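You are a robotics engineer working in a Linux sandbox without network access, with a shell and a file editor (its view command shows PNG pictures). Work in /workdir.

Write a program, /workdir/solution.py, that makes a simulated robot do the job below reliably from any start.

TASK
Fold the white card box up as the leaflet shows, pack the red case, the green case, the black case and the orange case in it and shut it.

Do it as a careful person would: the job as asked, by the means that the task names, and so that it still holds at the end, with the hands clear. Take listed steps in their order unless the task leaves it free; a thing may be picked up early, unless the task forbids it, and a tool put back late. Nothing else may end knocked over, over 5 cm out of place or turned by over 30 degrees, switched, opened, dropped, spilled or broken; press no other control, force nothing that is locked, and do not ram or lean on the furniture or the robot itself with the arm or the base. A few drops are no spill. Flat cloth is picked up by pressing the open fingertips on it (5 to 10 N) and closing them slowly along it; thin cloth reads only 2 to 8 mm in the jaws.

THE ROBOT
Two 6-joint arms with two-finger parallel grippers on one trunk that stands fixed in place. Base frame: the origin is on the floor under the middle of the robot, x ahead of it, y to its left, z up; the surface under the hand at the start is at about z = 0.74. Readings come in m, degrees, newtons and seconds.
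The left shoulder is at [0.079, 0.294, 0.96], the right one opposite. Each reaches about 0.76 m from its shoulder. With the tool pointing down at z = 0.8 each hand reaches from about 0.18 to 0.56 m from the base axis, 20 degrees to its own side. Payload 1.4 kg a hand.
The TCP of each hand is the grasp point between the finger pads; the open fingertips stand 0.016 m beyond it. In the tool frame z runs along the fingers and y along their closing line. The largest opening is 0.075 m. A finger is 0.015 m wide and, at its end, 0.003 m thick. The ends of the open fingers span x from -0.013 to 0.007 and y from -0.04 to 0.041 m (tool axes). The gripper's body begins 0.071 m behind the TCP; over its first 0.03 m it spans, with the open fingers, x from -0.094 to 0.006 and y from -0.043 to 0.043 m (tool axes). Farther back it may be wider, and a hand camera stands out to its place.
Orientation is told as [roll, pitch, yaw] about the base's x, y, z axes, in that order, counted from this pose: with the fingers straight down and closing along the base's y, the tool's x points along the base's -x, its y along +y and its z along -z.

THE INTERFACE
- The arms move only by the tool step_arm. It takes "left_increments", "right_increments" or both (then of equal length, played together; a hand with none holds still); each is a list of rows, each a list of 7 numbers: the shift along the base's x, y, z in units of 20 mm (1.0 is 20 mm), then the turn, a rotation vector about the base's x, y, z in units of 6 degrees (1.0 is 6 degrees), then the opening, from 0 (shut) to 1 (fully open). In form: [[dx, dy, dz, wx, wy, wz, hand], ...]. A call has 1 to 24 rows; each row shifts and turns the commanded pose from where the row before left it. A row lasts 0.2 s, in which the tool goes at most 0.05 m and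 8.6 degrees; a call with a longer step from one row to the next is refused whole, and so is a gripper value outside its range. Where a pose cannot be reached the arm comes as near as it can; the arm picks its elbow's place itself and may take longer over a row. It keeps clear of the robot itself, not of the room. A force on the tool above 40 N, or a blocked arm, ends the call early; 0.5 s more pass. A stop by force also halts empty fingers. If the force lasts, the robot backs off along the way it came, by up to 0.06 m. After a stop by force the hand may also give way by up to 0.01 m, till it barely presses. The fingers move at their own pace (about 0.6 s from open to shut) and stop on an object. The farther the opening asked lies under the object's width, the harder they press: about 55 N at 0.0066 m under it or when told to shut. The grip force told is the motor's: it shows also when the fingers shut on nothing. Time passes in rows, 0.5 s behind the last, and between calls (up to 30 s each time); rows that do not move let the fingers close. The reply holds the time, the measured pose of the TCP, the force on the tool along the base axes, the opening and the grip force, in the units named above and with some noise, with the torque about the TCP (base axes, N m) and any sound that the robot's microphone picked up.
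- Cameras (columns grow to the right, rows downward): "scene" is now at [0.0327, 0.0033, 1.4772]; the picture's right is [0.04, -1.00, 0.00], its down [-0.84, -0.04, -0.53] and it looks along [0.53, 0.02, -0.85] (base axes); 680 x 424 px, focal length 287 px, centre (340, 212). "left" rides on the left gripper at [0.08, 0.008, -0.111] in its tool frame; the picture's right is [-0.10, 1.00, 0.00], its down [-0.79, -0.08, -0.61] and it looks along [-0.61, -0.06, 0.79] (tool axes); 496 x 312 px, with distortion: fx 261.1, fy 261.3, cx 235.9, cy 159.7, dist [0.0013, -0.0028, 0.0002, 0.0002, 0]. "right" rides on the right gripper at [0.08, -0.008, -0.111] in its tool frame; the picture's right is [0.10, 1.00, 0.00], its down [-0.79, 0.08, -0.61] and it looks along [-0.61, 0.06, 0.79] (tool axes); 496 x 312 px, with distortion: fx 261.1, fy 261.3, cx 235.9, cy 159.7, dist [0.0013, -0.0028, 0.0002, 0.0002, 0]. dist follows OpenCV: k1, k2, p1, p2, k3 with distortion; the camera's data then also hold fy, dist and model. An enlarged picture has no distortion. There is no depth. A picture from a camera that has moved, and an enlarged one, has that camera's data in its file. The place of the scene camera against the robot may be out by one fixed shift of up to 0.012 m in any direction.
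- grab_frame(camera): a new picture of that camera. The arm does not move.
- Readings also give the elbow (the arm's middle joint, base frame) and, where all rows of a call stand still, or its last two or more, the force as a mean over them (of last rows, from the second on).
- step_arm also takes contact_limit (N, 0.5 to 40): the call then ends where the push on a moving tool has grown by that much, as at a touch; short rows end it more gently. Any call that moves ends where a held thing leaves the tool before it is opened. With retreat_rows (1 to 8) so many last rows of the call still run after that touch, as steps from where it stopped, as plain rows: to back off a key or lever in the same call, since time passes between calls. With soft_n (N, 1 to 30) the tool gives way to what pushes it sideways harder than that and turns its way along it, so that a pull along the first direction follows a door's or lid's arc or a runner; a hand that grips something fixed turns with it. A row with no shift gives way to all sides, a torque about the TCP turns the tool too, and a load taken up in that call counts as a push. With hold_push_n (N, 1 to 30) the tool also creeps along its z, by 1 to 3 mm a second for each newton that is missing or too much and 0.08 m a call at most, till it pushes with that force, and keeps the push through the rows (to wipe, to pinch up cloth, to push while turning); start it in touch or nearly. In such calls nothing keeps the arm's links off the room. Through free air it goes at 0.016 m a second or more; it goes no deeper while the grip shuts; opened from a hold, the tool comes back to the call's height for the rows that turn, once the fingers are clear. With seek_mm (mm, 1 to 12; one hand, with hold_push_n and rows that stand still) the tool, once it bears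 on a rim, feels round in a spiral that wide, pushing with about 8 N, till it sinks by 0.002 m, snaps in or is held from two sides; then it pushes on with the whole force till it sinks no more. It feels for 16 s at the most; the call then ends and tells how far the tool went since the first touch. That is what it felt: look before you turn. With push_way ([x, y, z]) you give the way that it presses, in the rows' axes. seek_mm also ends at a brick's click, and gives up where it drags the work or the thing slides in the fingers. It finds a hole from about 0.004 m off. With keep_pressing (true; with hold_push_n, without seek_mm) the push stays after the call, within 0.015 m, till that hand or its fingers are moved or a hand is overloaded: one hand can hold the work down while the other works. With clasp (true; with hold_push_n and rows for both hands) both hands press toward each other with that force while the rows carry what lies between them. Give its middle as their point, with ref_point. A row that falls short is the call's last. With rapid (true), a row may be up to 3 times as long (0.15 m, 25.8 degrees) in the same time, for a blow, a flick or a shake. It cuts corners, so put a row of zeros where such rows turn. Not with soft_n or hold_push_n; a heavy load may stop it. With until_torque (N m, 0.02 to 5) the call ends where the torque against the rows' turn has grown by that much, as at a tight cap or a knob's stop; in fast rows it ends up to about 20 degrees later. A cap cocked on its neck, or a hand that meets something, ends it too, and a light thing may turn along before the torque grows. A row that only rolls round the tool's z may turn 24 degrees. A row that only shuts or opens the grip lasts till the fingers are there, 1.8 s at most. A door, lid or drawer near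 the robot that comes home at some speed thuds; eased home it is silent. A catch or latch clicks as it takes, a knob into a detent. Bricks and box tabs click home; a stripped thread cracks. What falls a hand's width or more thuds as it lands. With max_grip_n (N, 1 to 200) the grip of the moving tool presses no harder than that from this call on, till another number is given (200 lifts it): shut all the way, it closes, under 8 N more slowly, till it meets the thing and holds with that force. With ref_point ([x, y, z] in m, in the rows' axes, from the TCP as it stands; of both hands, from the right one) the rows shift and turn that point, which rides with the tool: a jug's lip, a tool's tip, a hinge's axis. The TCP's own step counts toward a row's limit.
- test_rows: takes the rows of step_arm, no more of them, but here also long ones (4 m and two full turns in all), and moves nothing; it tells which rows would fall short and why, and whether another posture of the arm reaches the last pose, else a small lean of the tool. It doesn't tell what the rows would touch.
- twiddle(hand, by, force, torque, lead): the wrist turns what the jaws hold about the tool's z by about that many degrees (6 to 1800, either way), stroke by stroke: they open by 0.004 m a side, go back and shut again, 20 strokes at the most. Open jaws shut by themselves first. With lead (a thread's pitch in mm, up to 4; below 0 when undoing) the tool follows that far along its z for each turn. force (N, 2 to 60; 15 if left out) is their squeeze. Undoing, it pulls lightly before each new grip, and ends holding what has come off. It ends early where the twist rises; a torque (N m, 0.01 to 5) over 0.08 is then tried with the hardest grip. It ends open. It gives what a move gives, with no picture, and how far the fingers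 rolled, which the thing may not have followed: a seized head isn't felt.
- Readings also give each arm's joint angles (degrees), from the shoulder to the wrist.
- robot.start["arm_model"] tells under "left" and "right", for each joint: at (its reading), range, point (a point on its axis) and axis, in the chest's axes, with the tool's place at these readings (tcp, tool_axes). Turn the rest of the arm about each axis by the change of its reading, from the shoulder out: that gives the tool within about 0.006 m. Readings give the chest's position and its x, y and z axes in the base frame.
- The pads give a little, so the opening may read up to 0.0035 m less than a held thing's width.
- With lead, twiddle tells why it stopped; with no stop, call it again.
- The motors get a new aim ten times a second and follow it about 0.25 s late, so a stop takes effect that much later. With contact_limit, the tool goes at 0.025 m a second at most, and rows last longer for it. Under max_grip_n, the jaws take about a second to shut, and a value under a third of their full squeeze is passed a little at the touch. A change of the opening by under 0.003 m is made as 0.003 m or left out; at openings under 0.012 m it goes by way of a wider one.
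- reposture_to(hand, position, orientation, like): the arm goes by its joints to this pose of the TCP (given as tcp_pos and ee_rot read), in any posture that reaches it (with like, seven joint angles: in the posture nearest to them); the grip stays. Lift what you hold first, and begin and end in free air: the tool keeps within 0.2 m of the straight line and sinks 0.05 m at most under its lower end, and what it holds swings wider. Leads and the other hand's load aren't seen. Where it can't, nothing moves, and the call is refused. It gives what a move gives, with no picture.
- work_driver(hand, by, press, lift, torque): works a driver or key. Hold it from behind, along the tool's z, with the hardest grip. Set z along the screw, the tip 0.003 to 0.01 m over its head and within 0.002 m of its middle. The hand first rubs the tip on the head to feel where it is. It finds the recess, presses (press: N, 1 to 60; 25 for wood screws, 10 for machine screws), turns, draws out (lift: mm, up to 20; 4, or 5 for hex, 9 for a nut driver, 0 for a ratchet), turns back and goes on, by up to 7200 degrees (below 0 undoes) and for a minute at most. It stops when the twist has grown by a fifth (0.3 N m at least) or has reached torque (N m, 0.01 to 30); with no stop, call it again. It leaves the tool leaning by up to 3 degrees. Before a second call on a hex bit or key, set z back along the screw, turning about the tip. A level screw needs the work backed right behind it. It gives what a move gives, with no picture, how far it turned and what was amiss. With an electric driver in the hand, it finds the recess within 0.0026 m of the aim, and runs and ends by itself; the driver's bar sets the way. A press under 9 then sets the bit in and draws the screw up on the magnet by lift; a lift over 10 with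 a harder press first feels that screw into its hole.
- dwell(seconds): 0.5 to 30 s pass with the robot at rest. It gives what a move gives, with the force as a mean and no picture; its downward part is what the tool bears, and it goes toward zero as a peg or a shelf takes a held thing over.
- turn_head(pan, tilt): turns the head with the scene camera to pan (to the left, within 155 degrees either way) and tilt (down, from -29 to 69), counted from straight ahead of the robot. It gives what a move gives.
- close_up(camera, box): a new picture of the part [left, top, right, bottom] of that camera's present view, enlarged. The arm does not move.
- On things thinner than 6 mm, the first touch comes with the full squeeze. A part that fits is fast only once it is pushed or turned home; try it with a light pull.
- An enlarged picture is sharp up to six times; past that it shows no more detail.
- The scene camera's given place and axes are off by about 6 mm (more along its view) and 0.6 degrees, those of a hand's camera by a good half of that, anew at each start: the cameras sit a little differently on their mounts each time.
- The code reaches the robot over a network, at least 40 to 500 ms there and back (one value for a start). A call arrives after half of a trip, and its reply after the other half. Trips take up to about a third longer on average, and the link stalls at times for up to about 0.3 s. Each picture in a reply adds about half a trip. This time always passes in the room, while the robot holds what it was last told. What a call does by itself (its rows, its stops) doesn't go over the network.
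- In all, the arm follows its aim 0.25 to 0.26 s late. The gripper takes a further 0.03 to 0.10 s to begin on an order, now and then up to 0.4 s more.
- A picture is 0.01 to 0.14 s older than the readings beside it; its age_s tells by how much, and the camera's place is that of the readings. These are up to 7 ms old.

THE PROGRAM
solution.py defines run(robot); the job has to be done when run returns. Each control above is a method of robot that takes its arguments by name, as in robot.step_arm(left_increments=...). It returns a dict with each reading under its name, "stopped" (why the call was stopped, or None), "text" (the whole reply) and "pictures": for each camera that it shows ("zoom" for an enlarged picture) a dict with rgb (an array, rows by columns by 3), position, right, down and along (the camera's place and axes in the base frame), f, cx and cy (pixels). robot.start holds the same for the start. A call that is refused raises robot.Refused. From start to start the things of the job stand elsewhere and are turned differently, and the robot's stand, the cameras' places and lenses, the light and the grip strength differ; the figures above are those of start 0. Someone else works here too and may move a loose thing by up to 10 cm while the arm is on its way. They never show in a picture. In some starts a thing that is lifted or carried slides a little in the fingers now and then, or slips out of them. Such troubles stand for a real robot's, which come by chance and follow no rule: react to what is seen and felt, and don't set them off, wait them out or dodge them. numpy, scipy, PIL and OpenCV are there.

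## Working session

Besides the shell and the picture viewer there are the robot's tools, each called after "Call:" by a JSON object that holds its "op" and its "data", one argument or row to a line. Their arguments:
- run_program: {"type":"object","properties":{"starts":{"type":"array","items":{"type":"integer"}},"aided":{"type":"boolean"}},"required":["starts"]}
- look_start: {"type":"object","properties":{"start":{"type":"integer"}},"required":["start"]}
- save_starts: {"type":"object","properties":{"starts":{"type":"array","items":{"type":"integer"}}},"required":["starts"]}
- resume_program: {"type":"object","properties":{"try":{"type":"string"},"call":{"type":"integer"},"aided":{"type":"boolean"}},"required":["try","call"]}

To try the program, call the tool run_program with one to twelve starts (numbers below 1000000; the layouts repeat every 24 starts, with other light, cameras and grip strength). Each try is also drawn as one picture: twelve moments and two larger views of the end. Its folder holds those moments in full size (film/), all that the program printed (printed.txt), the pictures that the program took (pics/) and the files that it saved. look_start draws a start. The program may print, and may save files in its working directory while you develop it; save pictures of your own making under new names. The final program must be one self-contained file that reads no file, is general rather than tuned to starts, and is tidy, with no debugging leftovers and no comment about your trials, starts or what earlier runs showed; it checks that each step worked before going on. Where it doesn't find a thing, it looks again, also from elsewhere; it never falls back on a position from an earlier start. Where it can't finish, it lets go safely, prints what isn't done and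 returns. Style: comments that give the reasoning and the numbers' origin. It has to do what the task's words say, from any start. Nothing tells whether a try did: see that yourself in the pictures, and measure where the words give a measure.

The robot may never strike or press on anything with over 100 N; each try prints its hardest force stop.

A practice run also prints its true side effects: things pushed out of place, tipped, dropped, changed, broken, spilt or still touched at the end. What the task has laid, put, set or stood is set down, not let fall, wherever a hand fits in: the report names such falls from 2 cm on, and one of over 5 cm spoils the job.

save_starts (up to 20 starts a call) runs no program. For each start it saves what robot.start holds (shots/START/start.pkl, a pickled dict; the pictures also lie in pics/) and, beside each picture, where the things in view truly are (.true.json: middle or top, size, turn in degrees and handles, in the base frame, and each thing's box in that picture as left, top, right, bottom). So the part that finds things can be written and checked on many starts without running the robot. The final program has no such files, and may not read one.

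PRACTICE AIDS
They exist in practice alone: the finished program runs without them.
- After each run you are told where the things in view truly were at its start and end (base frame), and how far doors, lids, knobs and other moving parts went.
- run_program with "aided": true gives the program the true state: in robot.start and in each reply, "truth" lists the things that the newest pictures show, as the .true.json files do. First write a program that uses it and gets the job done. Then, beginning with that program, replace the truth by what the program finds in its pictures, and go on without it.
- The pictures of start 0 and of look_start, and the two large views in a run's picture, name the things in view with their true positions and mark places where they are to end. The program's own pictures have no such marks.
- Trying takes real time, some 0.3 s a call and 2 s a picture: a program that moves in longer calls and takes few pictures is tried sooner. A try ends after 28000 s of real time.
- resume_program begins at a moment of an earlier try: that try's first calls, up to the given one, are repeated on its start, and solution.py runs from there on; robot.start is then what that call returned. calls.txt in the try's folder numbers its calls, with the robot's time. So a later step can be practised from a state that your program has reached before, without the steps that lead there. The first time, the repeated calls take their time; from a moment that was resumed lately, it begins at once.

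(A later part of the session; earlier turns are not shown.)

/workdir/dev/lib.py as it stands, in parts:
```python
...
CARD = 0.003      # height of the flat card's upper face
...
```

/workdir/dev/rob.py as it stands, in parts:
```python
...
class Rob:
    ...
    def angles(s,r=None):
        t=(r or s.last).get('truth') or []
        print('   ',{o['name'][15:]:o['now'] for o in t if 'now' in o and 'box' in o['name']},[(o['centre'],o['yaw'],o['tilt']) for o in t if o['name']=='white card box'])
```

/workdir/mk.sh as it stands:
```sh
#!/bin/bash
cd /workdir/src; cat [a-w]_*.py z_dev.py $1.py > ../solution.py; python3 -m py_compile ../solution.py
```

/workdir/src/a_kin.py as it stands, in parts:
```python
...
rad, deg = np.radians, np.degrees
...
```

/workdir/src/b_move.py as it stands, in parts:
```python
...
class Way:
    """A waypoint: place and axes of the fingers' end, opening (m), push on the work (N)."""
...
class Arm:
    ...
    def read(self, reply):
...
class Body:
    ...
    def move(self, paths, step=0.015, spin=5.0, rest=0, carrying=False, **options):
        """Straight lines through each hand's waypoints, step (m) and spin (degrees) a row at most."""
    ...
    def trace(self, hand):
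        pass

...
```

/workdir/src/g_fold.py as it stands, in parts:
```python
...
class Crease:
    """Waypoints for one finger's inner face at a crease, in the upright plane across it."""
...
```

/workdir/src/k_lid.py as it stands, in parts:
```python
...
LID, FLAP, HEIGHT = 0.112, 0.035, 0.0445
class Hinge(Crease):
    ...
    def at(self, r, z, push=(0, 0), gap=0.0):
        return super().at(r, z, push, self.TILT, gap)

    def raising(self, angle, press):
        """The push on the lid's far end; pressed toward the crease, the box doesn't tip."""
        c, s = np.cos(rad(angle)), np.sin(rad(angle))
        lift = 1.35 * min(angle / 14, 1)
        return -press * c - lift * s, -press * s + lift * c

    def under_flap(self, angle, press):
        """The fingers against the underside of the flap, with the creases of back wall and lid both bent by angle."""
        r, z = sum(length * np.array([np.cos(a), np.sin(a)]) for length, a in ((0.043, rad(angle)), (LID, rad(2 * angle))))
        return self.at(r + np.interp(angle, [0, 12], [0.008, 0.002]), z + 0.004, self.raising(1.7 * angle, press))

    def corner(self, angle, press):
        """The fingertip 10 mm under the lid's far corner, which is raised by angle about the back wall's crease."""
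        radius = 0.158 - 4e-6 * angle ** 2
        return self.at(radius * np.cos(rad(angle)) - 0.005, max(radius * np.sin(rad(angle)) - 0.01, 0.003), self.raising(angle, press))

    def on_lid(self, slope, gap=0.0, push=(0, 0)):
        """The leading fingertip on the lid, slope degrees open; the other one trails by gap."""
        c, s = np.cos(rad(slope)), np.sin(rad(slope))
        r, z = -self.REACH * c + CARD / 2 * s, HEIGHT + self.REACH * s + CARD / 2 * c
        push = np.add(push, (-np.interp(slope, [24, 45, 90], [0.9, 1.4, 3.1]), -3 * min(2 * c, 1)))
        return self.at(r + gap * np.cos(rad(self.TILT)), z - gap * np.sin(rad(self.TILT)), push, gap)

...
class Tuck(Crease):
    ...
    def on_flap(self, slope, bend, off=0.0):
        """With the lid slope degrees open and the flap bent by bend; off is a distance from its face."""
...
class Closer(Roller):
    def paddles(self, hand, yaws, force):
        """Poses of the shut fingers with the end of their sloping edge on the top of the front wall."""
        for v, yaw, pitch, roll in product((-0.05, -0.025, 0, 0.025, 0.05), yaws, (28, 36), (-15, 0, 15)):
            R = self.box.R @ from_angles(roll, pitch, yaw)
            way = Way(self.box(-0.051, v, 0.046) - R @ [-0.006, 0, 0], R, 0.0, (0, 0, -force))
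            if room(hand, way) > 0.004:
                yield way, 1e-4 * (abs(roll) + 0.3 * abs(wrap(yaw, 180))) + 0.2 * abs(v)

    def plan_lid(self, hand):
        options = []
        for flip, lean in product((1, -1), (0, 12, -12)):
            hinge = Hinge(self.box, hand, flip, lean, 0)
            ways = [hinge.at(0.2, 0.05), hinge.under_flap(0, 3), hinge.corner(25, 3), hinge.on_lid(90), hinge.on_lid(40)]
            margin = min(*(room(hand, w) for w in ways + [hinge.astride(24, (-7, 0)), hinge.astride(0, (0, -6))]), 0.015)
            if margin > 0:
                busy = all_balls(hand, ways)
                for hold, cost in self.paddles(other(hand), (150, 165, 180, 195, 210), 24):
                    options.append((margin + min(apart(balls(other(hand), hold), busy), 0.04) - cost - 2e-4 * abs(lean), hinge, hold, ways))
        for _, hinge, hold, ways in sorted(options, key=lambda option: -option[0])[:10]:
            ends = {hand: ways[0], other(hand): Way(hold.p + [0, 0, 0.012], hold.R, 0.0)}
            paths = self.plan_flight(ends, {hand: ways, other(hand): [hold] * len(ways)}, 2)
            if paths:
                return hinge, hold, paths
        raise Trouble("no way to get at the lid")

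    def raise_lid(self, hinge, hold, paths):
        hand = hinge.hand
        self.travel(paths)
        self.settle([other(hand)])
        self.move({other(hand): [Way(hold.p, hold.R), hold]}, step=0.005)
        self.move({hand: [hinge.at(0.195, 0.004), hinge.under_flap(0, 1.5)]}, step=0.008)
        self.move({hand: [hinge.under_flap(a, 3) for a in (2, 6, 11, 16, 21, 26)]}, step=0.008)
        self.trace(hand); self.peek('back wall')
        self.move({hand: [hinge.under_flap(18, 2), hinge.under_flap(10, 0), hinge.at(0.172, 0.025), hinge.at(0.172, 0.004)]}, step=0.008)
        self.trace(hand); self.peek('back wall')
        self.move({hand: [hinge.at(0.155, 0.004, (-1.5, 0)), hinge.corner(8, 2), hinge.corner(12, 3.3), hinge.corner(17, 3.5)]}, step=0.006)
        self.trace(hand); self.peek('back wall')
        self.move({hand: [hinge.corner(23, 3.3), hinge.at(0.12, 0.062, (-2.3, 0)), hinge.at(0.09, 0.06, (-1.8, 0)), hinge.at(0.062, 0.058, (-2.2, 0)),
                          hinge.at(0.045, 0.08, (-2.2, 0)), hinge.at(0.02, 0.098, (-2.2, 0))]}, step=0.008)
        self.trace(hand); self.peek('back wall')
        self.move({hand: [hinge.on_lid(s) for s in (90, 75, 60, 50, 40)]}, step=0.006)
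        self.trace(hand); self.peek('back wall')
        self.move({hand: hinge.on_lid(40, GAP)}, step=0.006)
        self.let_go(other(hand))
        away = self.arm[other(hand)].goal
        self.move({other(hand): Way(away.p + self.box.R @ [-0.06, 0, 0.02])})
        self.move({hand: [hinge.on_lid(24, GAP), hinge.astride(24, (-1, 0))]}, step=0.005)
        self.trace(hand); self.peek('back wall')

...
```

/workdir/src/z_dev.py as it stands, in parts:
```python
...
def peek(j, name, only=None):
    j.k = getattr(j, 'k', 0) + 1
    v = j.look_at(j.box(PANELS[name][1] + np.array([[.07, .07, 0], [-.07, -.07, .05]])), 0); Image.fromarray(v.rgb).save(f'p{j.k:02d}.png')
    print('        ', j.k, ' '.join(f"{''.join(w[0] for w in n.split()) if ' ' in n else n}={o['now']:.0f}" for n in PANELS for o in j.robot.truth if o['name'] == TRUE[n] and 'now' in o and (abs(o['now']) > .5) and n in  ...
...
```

Call:
{"op": "resume_program", "data": {
  "try": "080_start11",
  "call": 453,
  "aided": true
}}

```text
start 11: the program ran to its end; ended at 953 s after 45 calls; force stops 0; side effects: none; picture: runs/082_start11/film.png
truly, at the start (base frame, m): white card box middle [0.408, -0.022, 0.741], turned -95.0 degrees; red case middle [0.374, 0.252, 0.749], turned 41.0 degrees; white card box inside top [0.41, -0.022, 0.743], turned -95.0 degrees; green case middle [0.328, 0.166, 0.749], turned -9.0 degrees; black case middle [0.371, -0.205, 0.749], turned 134.0 degrees; orange case middle [0.516, -0.233, 0.749], turned -113.0 degrees; white card box left front ear middle [0.332, 0.093, 0.741], turned to -0.0 degrees (shut 90.0, open 0.0); white card box left side middle [0.417, 0.086, 0.741], turned to 0.0 degrees (shut 90.0, open 0.0); white card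 box wall top middle [0.3, -0.013, 0.741], turned to -0.0 degrees (shut 90.0, open 0.0); white card box right front ear middle [0.315, -0.123, 0.741], turned to -0.0 degrees (shut 90.0, open 0.0); white card box front wall middle [0.325, -0.015, 0.741], turned to -0.0 degrees (shut 90.0, open 0.0); white card box inner wall middle [0.276, -0.011, 0.741], turned to 0.0 degrees (shut 90.0, open 0.0); white card box right side middle [0.4, -0.13, 0.741], turned to 0.0 degrees (shut 90.0, open 0.0); white card box left back ear middle [0.499, 0.079, 0.741], turned to 0.0 degrees (shut 90.0, open 0.0); slim brass core middle [0.34, -0.33, 0.751], turned -90.0 degrees; white card box back wall middle [0.491, -0.028, 0.741], turned to -0.0 degrees (shut 90.0, open 0.0)
truly, at the end (base frame, m): white card box middle [0.358, -0.016, 0.741], turned -1.0 degrees; red case middle [0.408, 0.354, 0.749], turned -1.0 degrees; white card box inside top [0.358, -0.015, 0.743], turned -1.0 degrees; green case middle [0.329, 0.357, 0.749], turned -1.0 degrees; black case middle [0.269, -0.268, 0.749], turned -1.0 degrees; orange case middle [0.516, -0.233, 0.749], turned -113.0 degrees; stout brass core middle [0.34, -0.39, 0.751], turned -90.0 degrees; slim brass core middle [0.34, -0.33, 0.751], turned -90.0 degrees; pressure plate middle [0.325, -0.5, 0.744], turned -90.0 degrees; yellow mould half middle [0.43, -0.36, 0.748], turned -90.0 degrees; mould clamp middle [0.46, -0.5, 0.776], turned -90.0 degrees; thumb nut middle [0.34, -0.615, 0.747], turned -90.0 degrees; brass sprue bush middle [0.52, -0.36, 0.762], turned -90.0 degrees; bush block middle [0.52, -0.36, 0.75], turned -90.0 degrees; white card box lid flap middle [0.359, 0.07, 0.877], turned to 46.4 degrees (shut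 90.0, open 0.0); thumb nut middle [0.34, -0.68, 0.747], turned -90.0 degrees
truly, parts that move: white card box left front ear turns from 90 (shut) to 0 (open) degrees: -0 at the start, -0 to 89.7 on the way, 89.5 at the end; white card box left side turns from 90 (shut) to 0 (open) degrees: 0 at the start, 0 to 89.7 on the way, 89.7 at the end; white card box wall top turns from 90 (shut) to 0 (open) degrees: -0 at the start, -0 to 94.9 on the way, 94.4 at the end; white card box right front ear turns from 90 (shut) to 0 (open) degrees: -0 at the start, -0 to -0 on the way, -0 at the end; white card box front wall turns from 90 (shut) to 0 (open) degrees: -0 at the start, -0 to 89.8 on the way, 89.3 at the end; white card box inner wall turns from 90 (shut) to 0 (open) degrees: 0 at the start, 0 to 97.4 on the way, 84.6 at the end; white card box right side turns from 90 (shut) to 0 (open) degrees: 0 at the start, 0 to 89.7 on the way, 89.7 at the end; white card box left back ear turns from 90 (shut) to 0 (open) degrees: 0 at the start, 0 to 169.1 on the way, 168.9 at the end
1 0 [-0.05  0.    0.05]
    l [171.  -1. 111.] miss [ 0. -1.  0.] push [-3.1  0.  -1.1] load [ 3.7 -0.1  2.4] 0.0
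         1 lid=37 flap=60 lw=92 rw=94
    l [235.   2.   5.] miss [1. 2. 1.] push [0. 0. 0.] load [0.8 0.  1.4] 0.0
         2 lid=15 flap=46 lw=92 rw=94
    l [196.   2.  41.] miss [-10.   2.   5.] push [-3.7  0.   0.3] load [1.9 0.3 0.8] 0.0
         3 lid=25 flap=46 lw=92 rw=94
    l [ 82.  -1. 101.] miss [ 0. -1.  3.] push [-2.2  0.   0. ] load [3.4 0.1 2.3] 0.0
         4 bw=19 lid=80 flap=46 lw=92 rw=94
    l [25.  0. 77.] miss [ 9.  0. -7.] push [-1.3  0.  -3. ] load [ 3.  -0.1  2.6] 0.0
         5 bw=34 lid=112 flap=46 lw=106 rw=107
    l [39.  2. 51.] miss [ 4.  2. -2.] push [-1.  0. -3.] load [1.9 0.1 2.8] 66.6
         6 bw=21 lid=127 flap=46 lw=104 rw=105
CK astride 475 924.5
0.015 -1 0
    r [-63.  -0.  77.] miss [-0. -0. -2.] push [ 0.5 -0.  -0.9] load [-0.3 -0.1  0.6] 0.0
    r [-58.   2.  70.] miss [ 1.  2. -5.] push [ 1.9 -0.  -2. ] load [-0.5  0.1  0.3] 0.0
    r [-48.  -1.  69.] miss [ 7. -1. -2.] push [ 3.5 -0.  -2.2] load [ 0.1 -0.3 -1. ] 0.0
    r [-41.  -2.  69.] miss [ 7. -2.  2.] push [ 4.7 -0.  -0.8] load [-2.7 -0.3  0.2] 0.0
    l [28. -2. 56.] miss [-7. -2.  3.] push [-4.7  0.  -3. ] load [3.  0.2 1.9] 66.2
         7 bw=20 lid=125 flap=47 lw=103 rw=104
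    r [-39.  -5.  57.] miss [11. -5.  4.] push [ 4.7 -0.  -1.8] load [-1.5 -0.7  0.7] 0.0
    l [27. -1. 52.] miss [-8. -1.  9.] push [-3.8  0.  -5. ] load [3.2 0.5 5.9] 66.2
         8 bw=17 lid=129 flap=46 lw=103 rw=104
    l [29. -2. 51.] miss [-6. -2. 12.] push [-1.  0. -5.] load [1.4 0.4 7.3] 66.2
         9 bw=17 lid=129 flap=46 lw=103 rw=104
    l [28. -0. 51.] miss [-7. -0. 22.] push [-1.  0. -8.] load [ 3.6  1.3 13.4] 65.9
         10 bw=17 lid=129 flap=46 lw=103 rw=105
CK down 490 941.5
         11 bw=17 lid=91 flap=46 lw=92 rw=94
> end 953 (0.3621, -0.0122, 89.3 deg) 0 ls=90 lfe=90 rs=90 rfe=90 rbe=79 fw=90 wt=90 iw=90 bw=90 lbe=80 flap=46 lw=92 lid=66 rw=94
         12 flap=46
```

```bash
cd /workdir && python3 - <<'E'
p='src/k_lid.py'; s=open(p).read()
a=s.index('    def raising(self'); b=s.index('    def on_lid(self')
s=s[:a]+'''    def on_flap(self, angle, flap, gap=0.0, lift=0.0, off=0.0):
        """The fingers astride the flap, 18 mm deep less off, with the back wall raised by angle.

        The push is square to the lid: the back wall's crease then has the longer lever and
        yields, while the lid's own only flexes by some 9 degrees.
        """
        slopes = rad(np.cumsum([angle, min(angle, 9) * (lift > 0), flap]))
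        r, z = np.array([np.cos(slopes), np.sin(slopes)]) @ [0.043, LID, 0.017 + off]
        way = Crease.at(self, r, z + CARD / 2, lift * np.array([-np.sin(slopes[1]), np.cos(slopes[1])]), 90 - deg(slopes[2]), 0.0)
        way.p, way.gap = self.site(r, self.along, z + CARD / 2), gap
        return way

'''+s[b:]
s=s.replace("(0, 0, -force))\n            if room","self.box.R @ [3.5, 0, -force])\n            if room")
s=s.replace("ways = [hinge.at(0.2, 0.05), hinge.under_flap(0, 3), hinge.corner(25, 3), hinge.on_lid(90), hinge.on_lid(40)]",
 "flap = self.angles[\"flap\"]\n            ways = [hinge.on_flap(0, flap, 0.024, 0, 0.03), hinge.on_flap(0, flap), hinge.on_flap(55, flap, 0, 1.3), hinge.at(0.16, 0.05),\n                    hinge.on_lid(90), hinge.on_lid(40)]")
a=s.index("        self.move({hand: [hinge.at(0.195"); b=s.index("        self.move({hand: [hinge.on_lid(s) for s in (90")
s=s[:a]+'''        flap = self.angles["flap"]
        self.move({hand: hinge.on_flap(0, flap, 0.024)}, step=0.008)
        self.move({hand: Way(gap=0.0)}, rest=4, max_grip_n=15)
        self.trace(hand); self.peek('back wall')
        self.move({hand: [hinge.on_flap(a, flap, 0, 1.3 * min(a / 12, 1)) for a in (4, 9, 16, 24, 34, 44, 55)]}, step=0.008, spin=3.0)
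        self.trace(hand); self.peek('back wall')
        self.move({hand: [hinge.on_flap(44, flap, 0, 0.8), hinge.on_flap(27, flap), hinge.on_flap(27, flap, 0.03)]}, step=0.008, spin=3.0, rest=1)
        self.move({hand: [hinge.on_flap(27, flap, 0.03, 0, 0.03), hinge.at(0.19, 0.11), hinge.at(0.16, 0.05)]})
        self.trace(hand); self.peek('back wall')
        self.move({hand: [hinge.at(0.12, 0.05, (-1, 0)), hinge.at(0.09, 0.055, (-1.8, 0)), hinge.at(0.062, 0.058, (-2.2, 0))]}, step=0.008)
        self.trace(hand); self.peek('back wall')
        self.move({hand: [hinge.at(0.045, 0.08, (-2.2, 0)), hinge.at(0.02, 0.098, (-2.2, 0))]}, step=0.008)
        self.trace(hand); self.peek('back wall')
'''+s[b:]
open(p,'w').write(s)
E
./mk.sh x1 && echo ok
```

```text
ok
```

Call:
{"op": "resume_program", "data": {
  "try": "080_start11",
  "call": 453,
  "aided": true
}}

```text
start 11: the program ran to its end; ended at 959 s after 50 calls; force stops 0; side effects: none; picture: runs/083_start11/film.png
truly, at the start (base frame, m): white card box middle [0.408, -0.022, 0.741], turned -95.0 degrees; red case middle [0.374, 0.252, 0.749], turned 41.0 degrees; white card box inside top [0.41, -0.022, 0.743], turned -95.0 degrees; green case middle [0.328, 0.166, 0.749], turned -9.0 degrees; black case middle [0.371, -0.205, 0.749], turned 134.0 degrees; orange case middle [0.516, -0.233, 0.749], turned -113.0 degrees; white card box left front ear middle [0.332, 0.093, 0.741], turned to -0.0 degrees (shut 90.0, open 0.0); white card box left side middle [0.417, 0.086, 0.741], turned to 0.0 degrees (shut 90.0, open 0.0); white card box wall top middle [0.3, -0.013, 0.741], turned to -0.0 degrees (shut 90.0, open 0.0); white card box right front ear middle [0.315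, -0.123, 0.741], turned to -0.0 degrees (shut 90.0, open 0.0); white card box front wall middle [0.325, -0.015, 0.741], turned to -0.0 degrees (shut 90.0, open 0.0); white card box inner wall middle [0.276, -0.011, 0.741], turned to 0.0 degrees (shut 90.0, open 0.0); white card box right side middle [0.4, -0.13, 0.741], turned to 0.0 degrees (shut 90.0, open 0.0); white card box left back ear middle [0.499, 0.079, 0.741], turned to 0.0 degrees (shut 90.0, open 0.0); slim brass core middle [0.34, -0.33, 0.751], turned -90.0 degrees; white card box back wall middle [0.491, -0.028, 0.741], turned to -0.0 degrees (shut 90.0, open 0.0)
truly, at the end (base frame, m): white card box middle [0.357, 0.029, 0.741], turned 0.0 degrees; red case middle [0.408, 0.354, 0.749], turned -1.0 degrees; white card box inside top [0.357, 0.031, 0.743], turned 0.0 degrees; green case middle [0.329, 0.357, 0.749], turned -1.0 degrees; black case middle [0.269, -0.268, 0.749], turned -1.0 degrees; orange case middle [0.516, -0.233, 0.749], turned -113.0 degrees; stout brass core middle [0.34, -0.39, 0.751], turned -90.0 degrees; slim brass core middle [0.34, -0.33, 0.751], turned -90.0 degrees; pressure plate middle [0.325, -0.5, 0.744], turned -90.0 degrees; yellow mould half middle [0.43, -0.36, 0.748], turned -90.0 degrees; mould clamp middle [0.46, -0.5, 0.776], turned -90.0 degrees; thumb nut middle [0.34, -0.615, 0.747], turned -90.0 degrees; brass sprue bush middle [0.52, -0.36, 0.762], turned -90.0 degrees; bush block middle [0.52, -0.36, 0.75], turned -90.0 degrees; thumb nut middle [0.34, -0.68, 0.747], turned -90.0 degrees; pink mould half middle [0.43, -0.645, 0.748], turned -90.0 degrees
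truly, parts that move: white card box left front ear turns from 90 (shut) to 0 (open) degrees: -0 at the start, -0 to 90.8 on the way, 89.5 at the end; white card box left side turns from 90 (shut) to 0 (open) degrees: 0 at the start, 0 to 89.7 on the way, 89.7 at the end; white card box wall top turns from 90 (shut) to 0 (open) degrees: -0 at the start, -0 to 93.9 on the way, 93.5 at the end; white card box right front ear turns from 90 (shut) to 0 (open) degrees: -0 at the start, -0 to -0 on the way, -0 at the end; white card box front wall turns from 90 (shut) to 0 (open) degrees: -0 at the start, -0 to 90.7 on the way, 89.3 at the end; white card box inner wall turns from 90 (shut) to 0 (open) degrees: 0 at the start, 0 to 97.4 on the way, 85.6 at the end; white card box right side turns from 90 (shut) to 0 (open) degrees: 0 at the start, 0 to 89.7 on the way, 89.7 at the end; white card box left back ear turns from 90 (shut) to 0 (open) degrees: 0 at the start, 0 to 90.1 on the way, 89.3 at the end
1 0 [-0.05  0.    0.05]
    l [229.   1.  12.] miss [ 1.  1. -1.] push [0. 0. 0.] load [0.4 0.3 0. ] 2.5
         1 lid=1 flap=45 lw=92 rw=94
    l [130.  -3. 154.] miss [ 0. -3.  1.] push [-1.2  0.   0.6] load [ 1.1 -0.4 -0.1] 2.5
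         2 lid=12 flap=44 lw=92 rw=94
    l [223.   1.  51.] miss [1. 1. 1.] push [0. 0. 0.] load [1.  0.3 1.5] 0.0
         3 lid=1 flap=45 lw=92 rw=94
    l [121.   1.  60.] miss [-2.  1.  2.] push [-2.2  0.   0. ] load [2. 0. 1.] 0.0
         4 bw=53 lid=10 flap=46 lw=92 rw=94
    l [80. -1. 98.] miss [-1. -1. -0.] push [-2.2  0.   0. ] load [2.5 0.1 0.7] 0.0
         5 bw=76 lid=9 flap=46 lw=92 rw=94
    l [23.  0. 80.] miss [ 7.  0. -4.] push [-1.3  0.  -3. ] load [ 3.1 -0.   3.5] 0.0
         6 bw=91 lid=45 flap=46 lw=92 rw=94
    l [38.  1. 52.] miss [ 3.  1. -0.] push [-1.  0. -3.] load [2.1 0.1 4.2] 66.2
         7 bw=91 lid=61 flap=46 lw=92 rw=94
CK astride 479 929.1
0.015 -1 0
    r [-64.  -0.  79.] miss [-1. -0. -1.] push [ 0.5 -0.  -0.9] load [-0.7 -0.2  1.2] 0.0
    r [-62.   1.  75.] miss [-1.  1. -2.] push [ 1.2 -0.  -1.7] load [-0.9 -0.   0.7] 0.0
    r [-61.   1.  72.] miss [-1.  1. -3.] push [ 2.  -0.  -2.1] load [-1.7 -0.   1.2] 0.0
    r [-56.   1.  67.] miss [-1.  1. -4.] push [ 4.  -0.  -2.6] load [-3.1 -0.   1. ] 0.0
    r [-48.  -1.  67.] miss [ 2. -1. -1.] push [ 5.8  0.  -2. ] load [-4.7 -0.1  0.6] 0.0
    l [35. -2. 51.] miss [ 0. -2. -2.] push [-7.  0. -3.] load [6.8 0.1 1.6] 66.6
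         8 bw=88 lid=67 flap=98 lw=92 rw=94
    r [-47.  -1.  51.] miss [ 3. -1. -3.] push [ 5.8  0.  -3. ] load [-3.7 -0.4  0.5] 0.0
    l [34. -1. 43.] miss [-1. -1.  1.] push [-7.  0. -5.] load [6.6 0.2 3.8] 66.6
         9 bw=91 lid=72 flap=110 lw=92 rw=94
    l [36. -2. 37.] miss [ 1. -2. -2.] push [-1.  0. -5.] load [ 1.  -0.   4.3] 66.2
         10 bw=86 lid=83 flap=92 lw=92 rw=93
    l [37. -0. 22.] miss [ 2. -0. -7.] push [-1.  0. -8.] load [-0.  -0.2  5.4] 66.6
         11 bw=87 lid=96 flap=83 lw=91 rw=92
CK down 495 947.0
         12 bw=87 lid=96 flap=83 rw=92
> end 958 (0.3611, 0.0328, 90.3 deg) 0 ls=90 lfe=90 rs=90 rfe=90 rbe=79 fw=90 wt=90 iw=90 bw=90 lbe=80 flap=46 lw=92 lid=66 rw=94
         13
```

```bash
cd /workdir; wc -l src/*.py; cat src/a_kin.py src/b_move.py
```

```text
  133 src/a_kin.py
  221 src/b_move.py
  171 src/c_see.py
  126 src/d_cal.py
   62 src/e_model.py
  181 src/f_plan.py
  138 src/g_fold.py
   64 src/h_ears.py
   64 src/i_carry.py
  105 src/j_wall.py
  138 src/k_lid.py
    0 src/x0.py
   16 src/x1.py
   12 src/x2.py
   90 src/z_dev.py
 1521 total
import re
from copy import copy
from itertools import product

import cv2
import numpy as np
from scipy import ndimage as ndi
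from scipy.optimize import least_squares
from scipy.spatial.transform import Rotation

rad, deg = np.radians, np.degrees
HANDS = ("left", "right")
SIDE = {"left": 1, "right": -1}
TABLE = 0.74


class Trouble(Exception):
    """A step that could not be done."""


# ---------------------------------------------------------------- geometry

def rot_x(a):
    c, s = np.cos(a), np.sin(a)
    return np.array([[1, 0, 0], [0, c, -s], [0, s, c]])


def rot_y(a):
    c, s = np.cos(a), np.sin(a)
    return np.array([[c, 0, s], [0, 1, 0], [-s, 0, c]])


def rot_z(a):
    c, s = np.cos(a), np.sin(a)
    return np.array([[c, -s, 0], [s, c, 0], [0, 0, 1]])


def turn(vector):
    return cv2.Rodrigues(np.asarray(vector, float))[0]


def turn_vector(R):
    return Rotation.from_matrix(R).as_rotvec()


def unit(v):
    return np.asarray(v, float) / np.linalg.norm(v)


def wrap(a, period=2 * np.pi):
    return (a + period / 2) % period - period / 2


DOWN = np.diag([-1.0, 1.0, -1.0])


def from_angles(roll, pitch, yaw):
    """Tool axes for an orientation as the readings give it."""
    return rot_z(rad(yaw)) @ rot_y(rad(pitch)) @ rot_x(rad(roll)) @ DOWN


# ---------------------------------------------------------------- the arms
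# Link lengths and joint ranges are those of robot.start["arm_model"], without its idle third
# joint. Poses in this program are those of the middle of the fingers' end, not of the TCP.

LOW = rad([-148, -88, 2, -88, 2, -118])
HIGH = rad([173, 118, 175, 88, 178, 118])
LEVEL = np.array([[0.0, 0, 1], [0, 1, 0], [-1, 0, 0]])   # tool axes of the straight wrist
TIP = np.array([0.001, 0, 0.016])                        # the fingers' end, from the TCP
WRIST = np.array([0.045, 0, 0.1823])                     # the fingers' end, from the wrist
GAP = 0.075


def chain(hand, q):
    """Points and axes of the six joints, then place and axes of the fingers' end."""
    s = SIDE[hand]
    R1 = rot_z(-s * q[0])
    R2 = R1 @ rot_y(q[1])
    R3 = R2 @ rot_y(q[2] - np.pi / 2)
    R4 = R3 @ rot_y(q[3])
    R5 = R4 @ rot_z(s * (q[4] - np.pi / 2))
    R = R5 @ rot_x(-s * q[5]) @ LEVEL
    points = np.cumsum([[0.06, 0.3 * s, 0.96], R1 @ [0.02, 0, 0], R2 @ [0, 0, 0.264],
                        R3 @ [0.245, 0, 0.06], R4 @ [0.074, 0, 0], [0, 0, 0]], axis=0)
    axes = np.array([[0, 0, -s], R1[:, 1], R1[:, 1], R1[:, 1], s * R4[:, 2], -s * R5[:, 0]])
    return points, axes, points[5] + R @ WRIST, R


def forward(hand, q):
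    return chain(hand, q)[2:]


def inverse(hand, p, R):
    """Joint angles with the elbow up, or None where the arm is too short."""
    s = SIDE[hand]
    w = p - R @ WRIST - [0.06, 0.3 * s, 0.96]
    swing = np.arctan2(w[1], w[0])
    M = rot_z(-swing) @ R @ LEVEL.T
    pitch = np.arctan2(-M[2, 0], M[0, 0])
    out, up = np.hypot(w[0], w[1]) - 0.02 - 0.074 * np.cos(pitch), w[2] + 0.074 * np.sin(pitch)
    upper, fore = 0.264, np.hypot(0.245, 0.06)
    c = (out ** 2 + up ** 2 - upper ** 2 - fore ** 2) / (2 * upper * fore)
    if abs(c) > 1:
        return None
    bend = np.arccos(c)
    shoulder = np.arctan2(out, up) - np.arctan2(fore * np.sin(bend), upper + fore * c)
    elbow = bend + np.arctan2(0.06, 0.245)
    return np.array([-s * swing, shoulder, elbow, pitch - shoulder - elbow + np.pi / 2,
                     np.pi / 2 + s * np.arcsin(np.clip(M[1, 0], -1, 1)),
                     -s * np.arctan2(-M[1, 2], M[1, 1])])


def spare(hand, p, R):
    """Degrees left to the nearest joint limit; a nearly straight elbow counts as one."""
    q = inverse(hand, p, R)
    if q is None:
        return -90.0
    return deg(min((q - LOW).min(), (HIGH - q).min(), q[2] - rad(22)))


def jacobian(hand, q):
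    points, axes, p, _ = chain(hand, q)
    return np.cross(axes, p - points).T


def sag(hand, q):
    """The two wrist hinges give 0.8 degrees per N m under the gripper's weight."""
    points, axes, _, R = chain(hand, q)
    out = np.zeros(6)
    for j in (3, 4):
        lever = 1.05 * (points[5] - points[j]) + 0.7 * 0.07 * R[:, 2]
        out[j] = rad(0.8) * axes[j] @ np.cross(lever, [0, 0, -9.81])
    return out


# ---------------------------------------------------------------- motion

STIFFNESS = np.array([80.0, 80, 80, 10, 10, 10])        # N m per radian, from pressing on a table
GIVE = rad([0, 0, 0, 0.8, 0.8, 0.8])                    # per N m: what the wrist gives unread
SOFTEST = 180                                           # N per m, across the tool
FRICTION = rad([0.25, 0.62, 0.40, 0.25, 0.35, 0.35])    # how far a moving joint trails its command


class Way:
    """A waypoint: place and axes of the fingers' end, opening (m), push on the work (N)."""

    def __init__(self, p=None, R=None, gap=None, push=(0, 0, 0), twist=(0, 0, 0)):
        self.p = None if p is None else np.array(p, float)
        self.R, self.gap, self.push, self.twist = R, gap, np.array(push, float), np.array(twist, float)

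    def after(self, last):
        return Way(last.p if self.p is None else self.p, last.R if self.R is None else self.R,
                   last.gap if self.gap is None else self.gap, self.push, self.twist)

    def toward(self, other, t):
        return Way(self.p + t * (other.p - self.p), turn(t * turn_vector(other.R @ self.R.T)) @ self.R,
                   self.gap + t * (other.gap - self.gap), self.push + t * (other.push - self.push),
                   self.twist + t * (other.twist - self.twist))


def dense(ways, step):
    """The same path with its waypoints about step (m) apart."""
    far = np.r_[0, np.cumsum([np.linalg.norm(b.p - a.p) for a, b in zip(ways, ways[1:])])]
    at = np.interp(np.linspace(0, far[-1], int(far[-1] / step) + 2), far, np.arange(len(ways)))
    return [ways[min(int(t), len(ways) - 2)].toward(ways[min(int(t), len(ways) - 2) + 1], t - min(int(t), len(ways) - 2)) for t in at]


def bending(hand, q, way):
    """How far the command must lie beyond the joints for the push and twist of a waypoint."""
    points, axes, p, _ = chain(hand, q)
    return (np.cross(axes, p - points) @ way.push + axes @ way.twist) * (1 / STIFFNESS + GIVE)


class Arm:
    """One arm: where it truly is, and the commands that bring it to a true pose."""

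    def __init__(self, hand, reply):
        self.hand = hand
        self.offset = np.zeros(6)      # true joint angles less their readings
        self.droop = np.zeros(6)       # readings less commands, apart from friction
        self.read(reply)
        self.restart()

    def read(self, reply):
        R = from_angles(*reply[self.hand + "_ee_rot"])
        self.told = (np.array(reply[self.hand + "_tcp_pos"]) + R @ TIP, R)
        self.q = inverse(self.hand, *self.told)
        if self.q is None:
            self.q = rad(np.delete(reply[self.hand + "_joint angles"], 2))
        self.gap = reply[self.hand + "_opening"]
        self.force = np.array(reply[self.hand + "_wrist_force"])

    def restart(self):
        """At the start and after a stop the robot's command is the pose that it reads."""
        self.command, self.q_command = self.told, self.q.copy()
        self.q_aim, self.way = self.q.copy(), np.zeros(6)
        self.goal = Way(*self.pose(), min(self.gap, GAP))

    def pose(self):
        return forward(self.hand, self.q + self.offset + sag(self.hand, self.q) + GIVE * self.torque())

    def torque(self):
        return STIFFNESS * (self.q - self.q_command - self.droop + self.way * FRICTION)

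    def reading_for(self, p, R):
        q = inverse(self.hand, p, R)
        if q is None or (q < LOW).any() or (q > HIGH).any():
            raise Trouble(f"the {self.hand} hand can't reach {np.round(p, 3)}")
        return q - self.offset - sag(self.hand, q)

    def row(self, goal):
        """The row that leads on to goal, with friction and the wanted push allowed for."""
        q = self.reading_for(goal.p, goal.R)
        self.way = np.clip(self.way + (q - self.q_aim) / rad(0.15), -1, 1)
        self.q_aim, self.goal = q, goal
        return self.row_to(q + self.way * FRICTION - self.droop + bending(self.hand, q, goal))

    def row_to(self, q):
        self.q_command = np.clip(q, LOW + 0.005, HIGH - 0.005)
        (p0, R0), (p, R) = self.command, forward(self.hand, self.q_command)
        self.command = (p, R)
        shift, spin = (p - R @ TIP) - (p0 - R0 @ TIP), turn_vector(R @ R0.T)
        return [*(shift / 0.02).tolist(), *(deg(spin) / 6).tolist(), float(np.clip(self.goal.gap / GAP, 0, 1))]

    def trial_rows(self, ways, shift):
        """The rows for these waypoints, with nothing changed in the arm's state."""
        twin = copy(self)
        return [twin.row(Way(w.p + shift, w.R, w.gap, w.push)) for w in ways]

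    def miss(self):
        return self.pose()[0] - self.goal.p

    def force_for(self, shift):
        """The push that bends the arm by this shift of the fingers' end."""
        J = jacobian(self.hand, self.q)
        return np.linalg.solve(J * (1 / STIFFNESS + GIVE) @ J.T, shift)

    def load(self):
        """The force on the fingers' end, from how far the joints are bent off their command."""
        weight = 1 / (STIFFNESS * FRICTION)
        return np.linalg.lstsq(jacobian(self.hand, self.q).T * weight[:, None], self.torque() * weight, rcond=None)[0]


class Body:
    """Both arms, moved together along waypoints."""

    def __init__(self, robot):
        self.robot = robot
        self.arm = {h: Arm(h, robot.start) for h in HANDS}

    def send(self, rows, **options):
        """One row a step for each hand; gives the number of steps done before the fingers lost touch."""
        pieces, steps = {h: [] for h in rows}, []
        for i, step in enumerate(np.array(list(rows.values())).swapaxes(0, 1)):
            count = int(max(np.linalg.norm(step[:, :3], axis=1).max() / 2.4, np.linalg.norm(step[:, 3:6], axis=1).max() / 1.4)) + 1
            for h, row in zip(rows, step):
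                pieces[h] += [[*(row[:6] / count).tolist(), float(row[6])]] * count
            steps += [i] * count
        size = int(np.ceil(len(steps) / np.ceil(len(steps) / 24)))
        for i in range(0, len(steps), size):
            self.reply = self.robot.step_arm(**{h + "_increments": r[i:i + size] for h, r in pieces.items()}, **options)
            for arm in self.arm.values():
                arm.read(self.reply)
            stop = self.reply["stopped"] or "".join(line for line in self.reply["text"].split("\n") if "out of reach" in line)
            if stop:
                for h in rows:
                    self.arm[h].restart()
                if "left the tool" not in stop:
                    raise Trouble(f"a move was cut short: {stop}")
                print("LOST", stop)
                return steps[min(i + int(re.search(r"row (\d+)", stop).group(1)), len(steps)) - 1]
        return steps[-1] + 1

    def move(self, paths, step=0.015, spin=5.0, rest=0, carrying=False, **options):
        """Straight lines through each hand's waypoints, step (m) and spin (degrees) a row at most."""
        paths = {h: [p] if isinstance(p, Way) else p for h, p in paths.items()}
        last = {h: self.arm[h].goal for h in paths}
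        goals = {h: [] for h in paths}
        for i in range(max(map(len, paths.values()))):
            ends = {h: p[i].after(last[h]) if i < len(p) else last[h] for h, p in paths.items()}
            count = max(max(np.linalg.norm(e.p - last[h].p) / step,
                            deg(np.linalg.norm(turn_vector(e.R @ last[h].R.T))) / spin,
                            np.linalg.norm(e.push - last[h].push) / 3,
                            abs(e.gap - last[h].gap) / 0.025, 1) for h, e in ends.items())
            count = int(np.ceil(count - 1e-6))
            for h, e in ends.items():
                goals[h] += [last[h].toward(e, (k + 1) / count) for k in range(count)]
            last = ends
        for h in paths:
            for g in goals[h]:
                self.arm[h].reading_for(g.p, g.R)
        goals = {h: g + g[-1:] * rest for h, g in goals.items()}
        # Card that slides between the fingers ends a call as a lost load does; the move then goes on.
        for _ in range(8):
            done = self.send({h: [self.arm[h].row(g) for g in goals[h]] for h in paths}, **options)
            goals = {h: g[done:] for h, g in goals.items()}
            if not any(goals.values()):
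                return
            if carrying:
                break
        raise Trouble("what the hand held has left it")

    def travel(self, paths, **options):
        """A brisk move through free air; the miss at its end tells how the arm droops."""
        self.move(paths, step=0.03, spin=6.0, **options)
        for h in paths:
            arm = self.arm[h]
            arm.droop += 0.35 * np.clip(arm.q - arm.q_aim, -0.03, 0.03)

    def follow(self, hand, ways, most=2.2, backing=None):
        """Creep along close waypoints against a load that is known only roughly.

        Each step aims just beyond where the finger has got to, and its lag or lead corrects the
        push, so the soft arm never winds up far enough to shoot ahead.
        """
        arm, places = self.arm[hand], np.array([w.p for w in ways])
        ahead = [unit(d) for d in np.gradient(places, axis=0)]
        expected = [max(w.push @ d, 1.0) for w, d in zip(ways, ahead)]
        here, more = 0, 0.0
        self.move({hand: ways[0]}, step=0.004)
        for _ in range(2 * len(ways) + 10):
            way, direction, size = ways[here + 1], ahead[here + 1], expected[here + 1]
            goals = {hand: Way(way.p, way.R, way.gap, way.push + more * (way.push / size if more > 0 else direction))}
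            if backing:
                goals.update(backing(goals[hand]))
            self.move(goals)
            self.trace(hand)
            more = max(more - SOFTEST * arm.miss() @ direction, -size)
            distance = np.linalg.norm(places - arm.pose()[0], axis=1)
            here = distance.argmin()
            if here == len(ways) - 1:
                return True
            if distance[here] > 0.014 or more + size > most * max(expected):
                break
        return False

    def trace(self, hand):
        pass

    def settle(self, hands, within=0.0015, tries=3):
        """Take up what is left of the miss, in free air."""
        for _ in range(tries):
            rows = {}
            for h in hands:
                arm = self.arm[h]
                if np.linalg.norm(arm.miss()) > within:
                    error = arm.q_aim - arm.q
                    way = np.where(abs(error) > rad(0.2), np.sign(error), arm.way)
                    q = arm.q_command + np.where(way * arm.way < 0, (way - arm.way) * FRICTION * 0.8, 0)
                    arm.way = way
                    rows[h] = [arm.row_to(q + np.where(abs(error) > rad(0.12), 0.8 * error, 0))]
            if not rows:
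                return
            self.send(rows)
```

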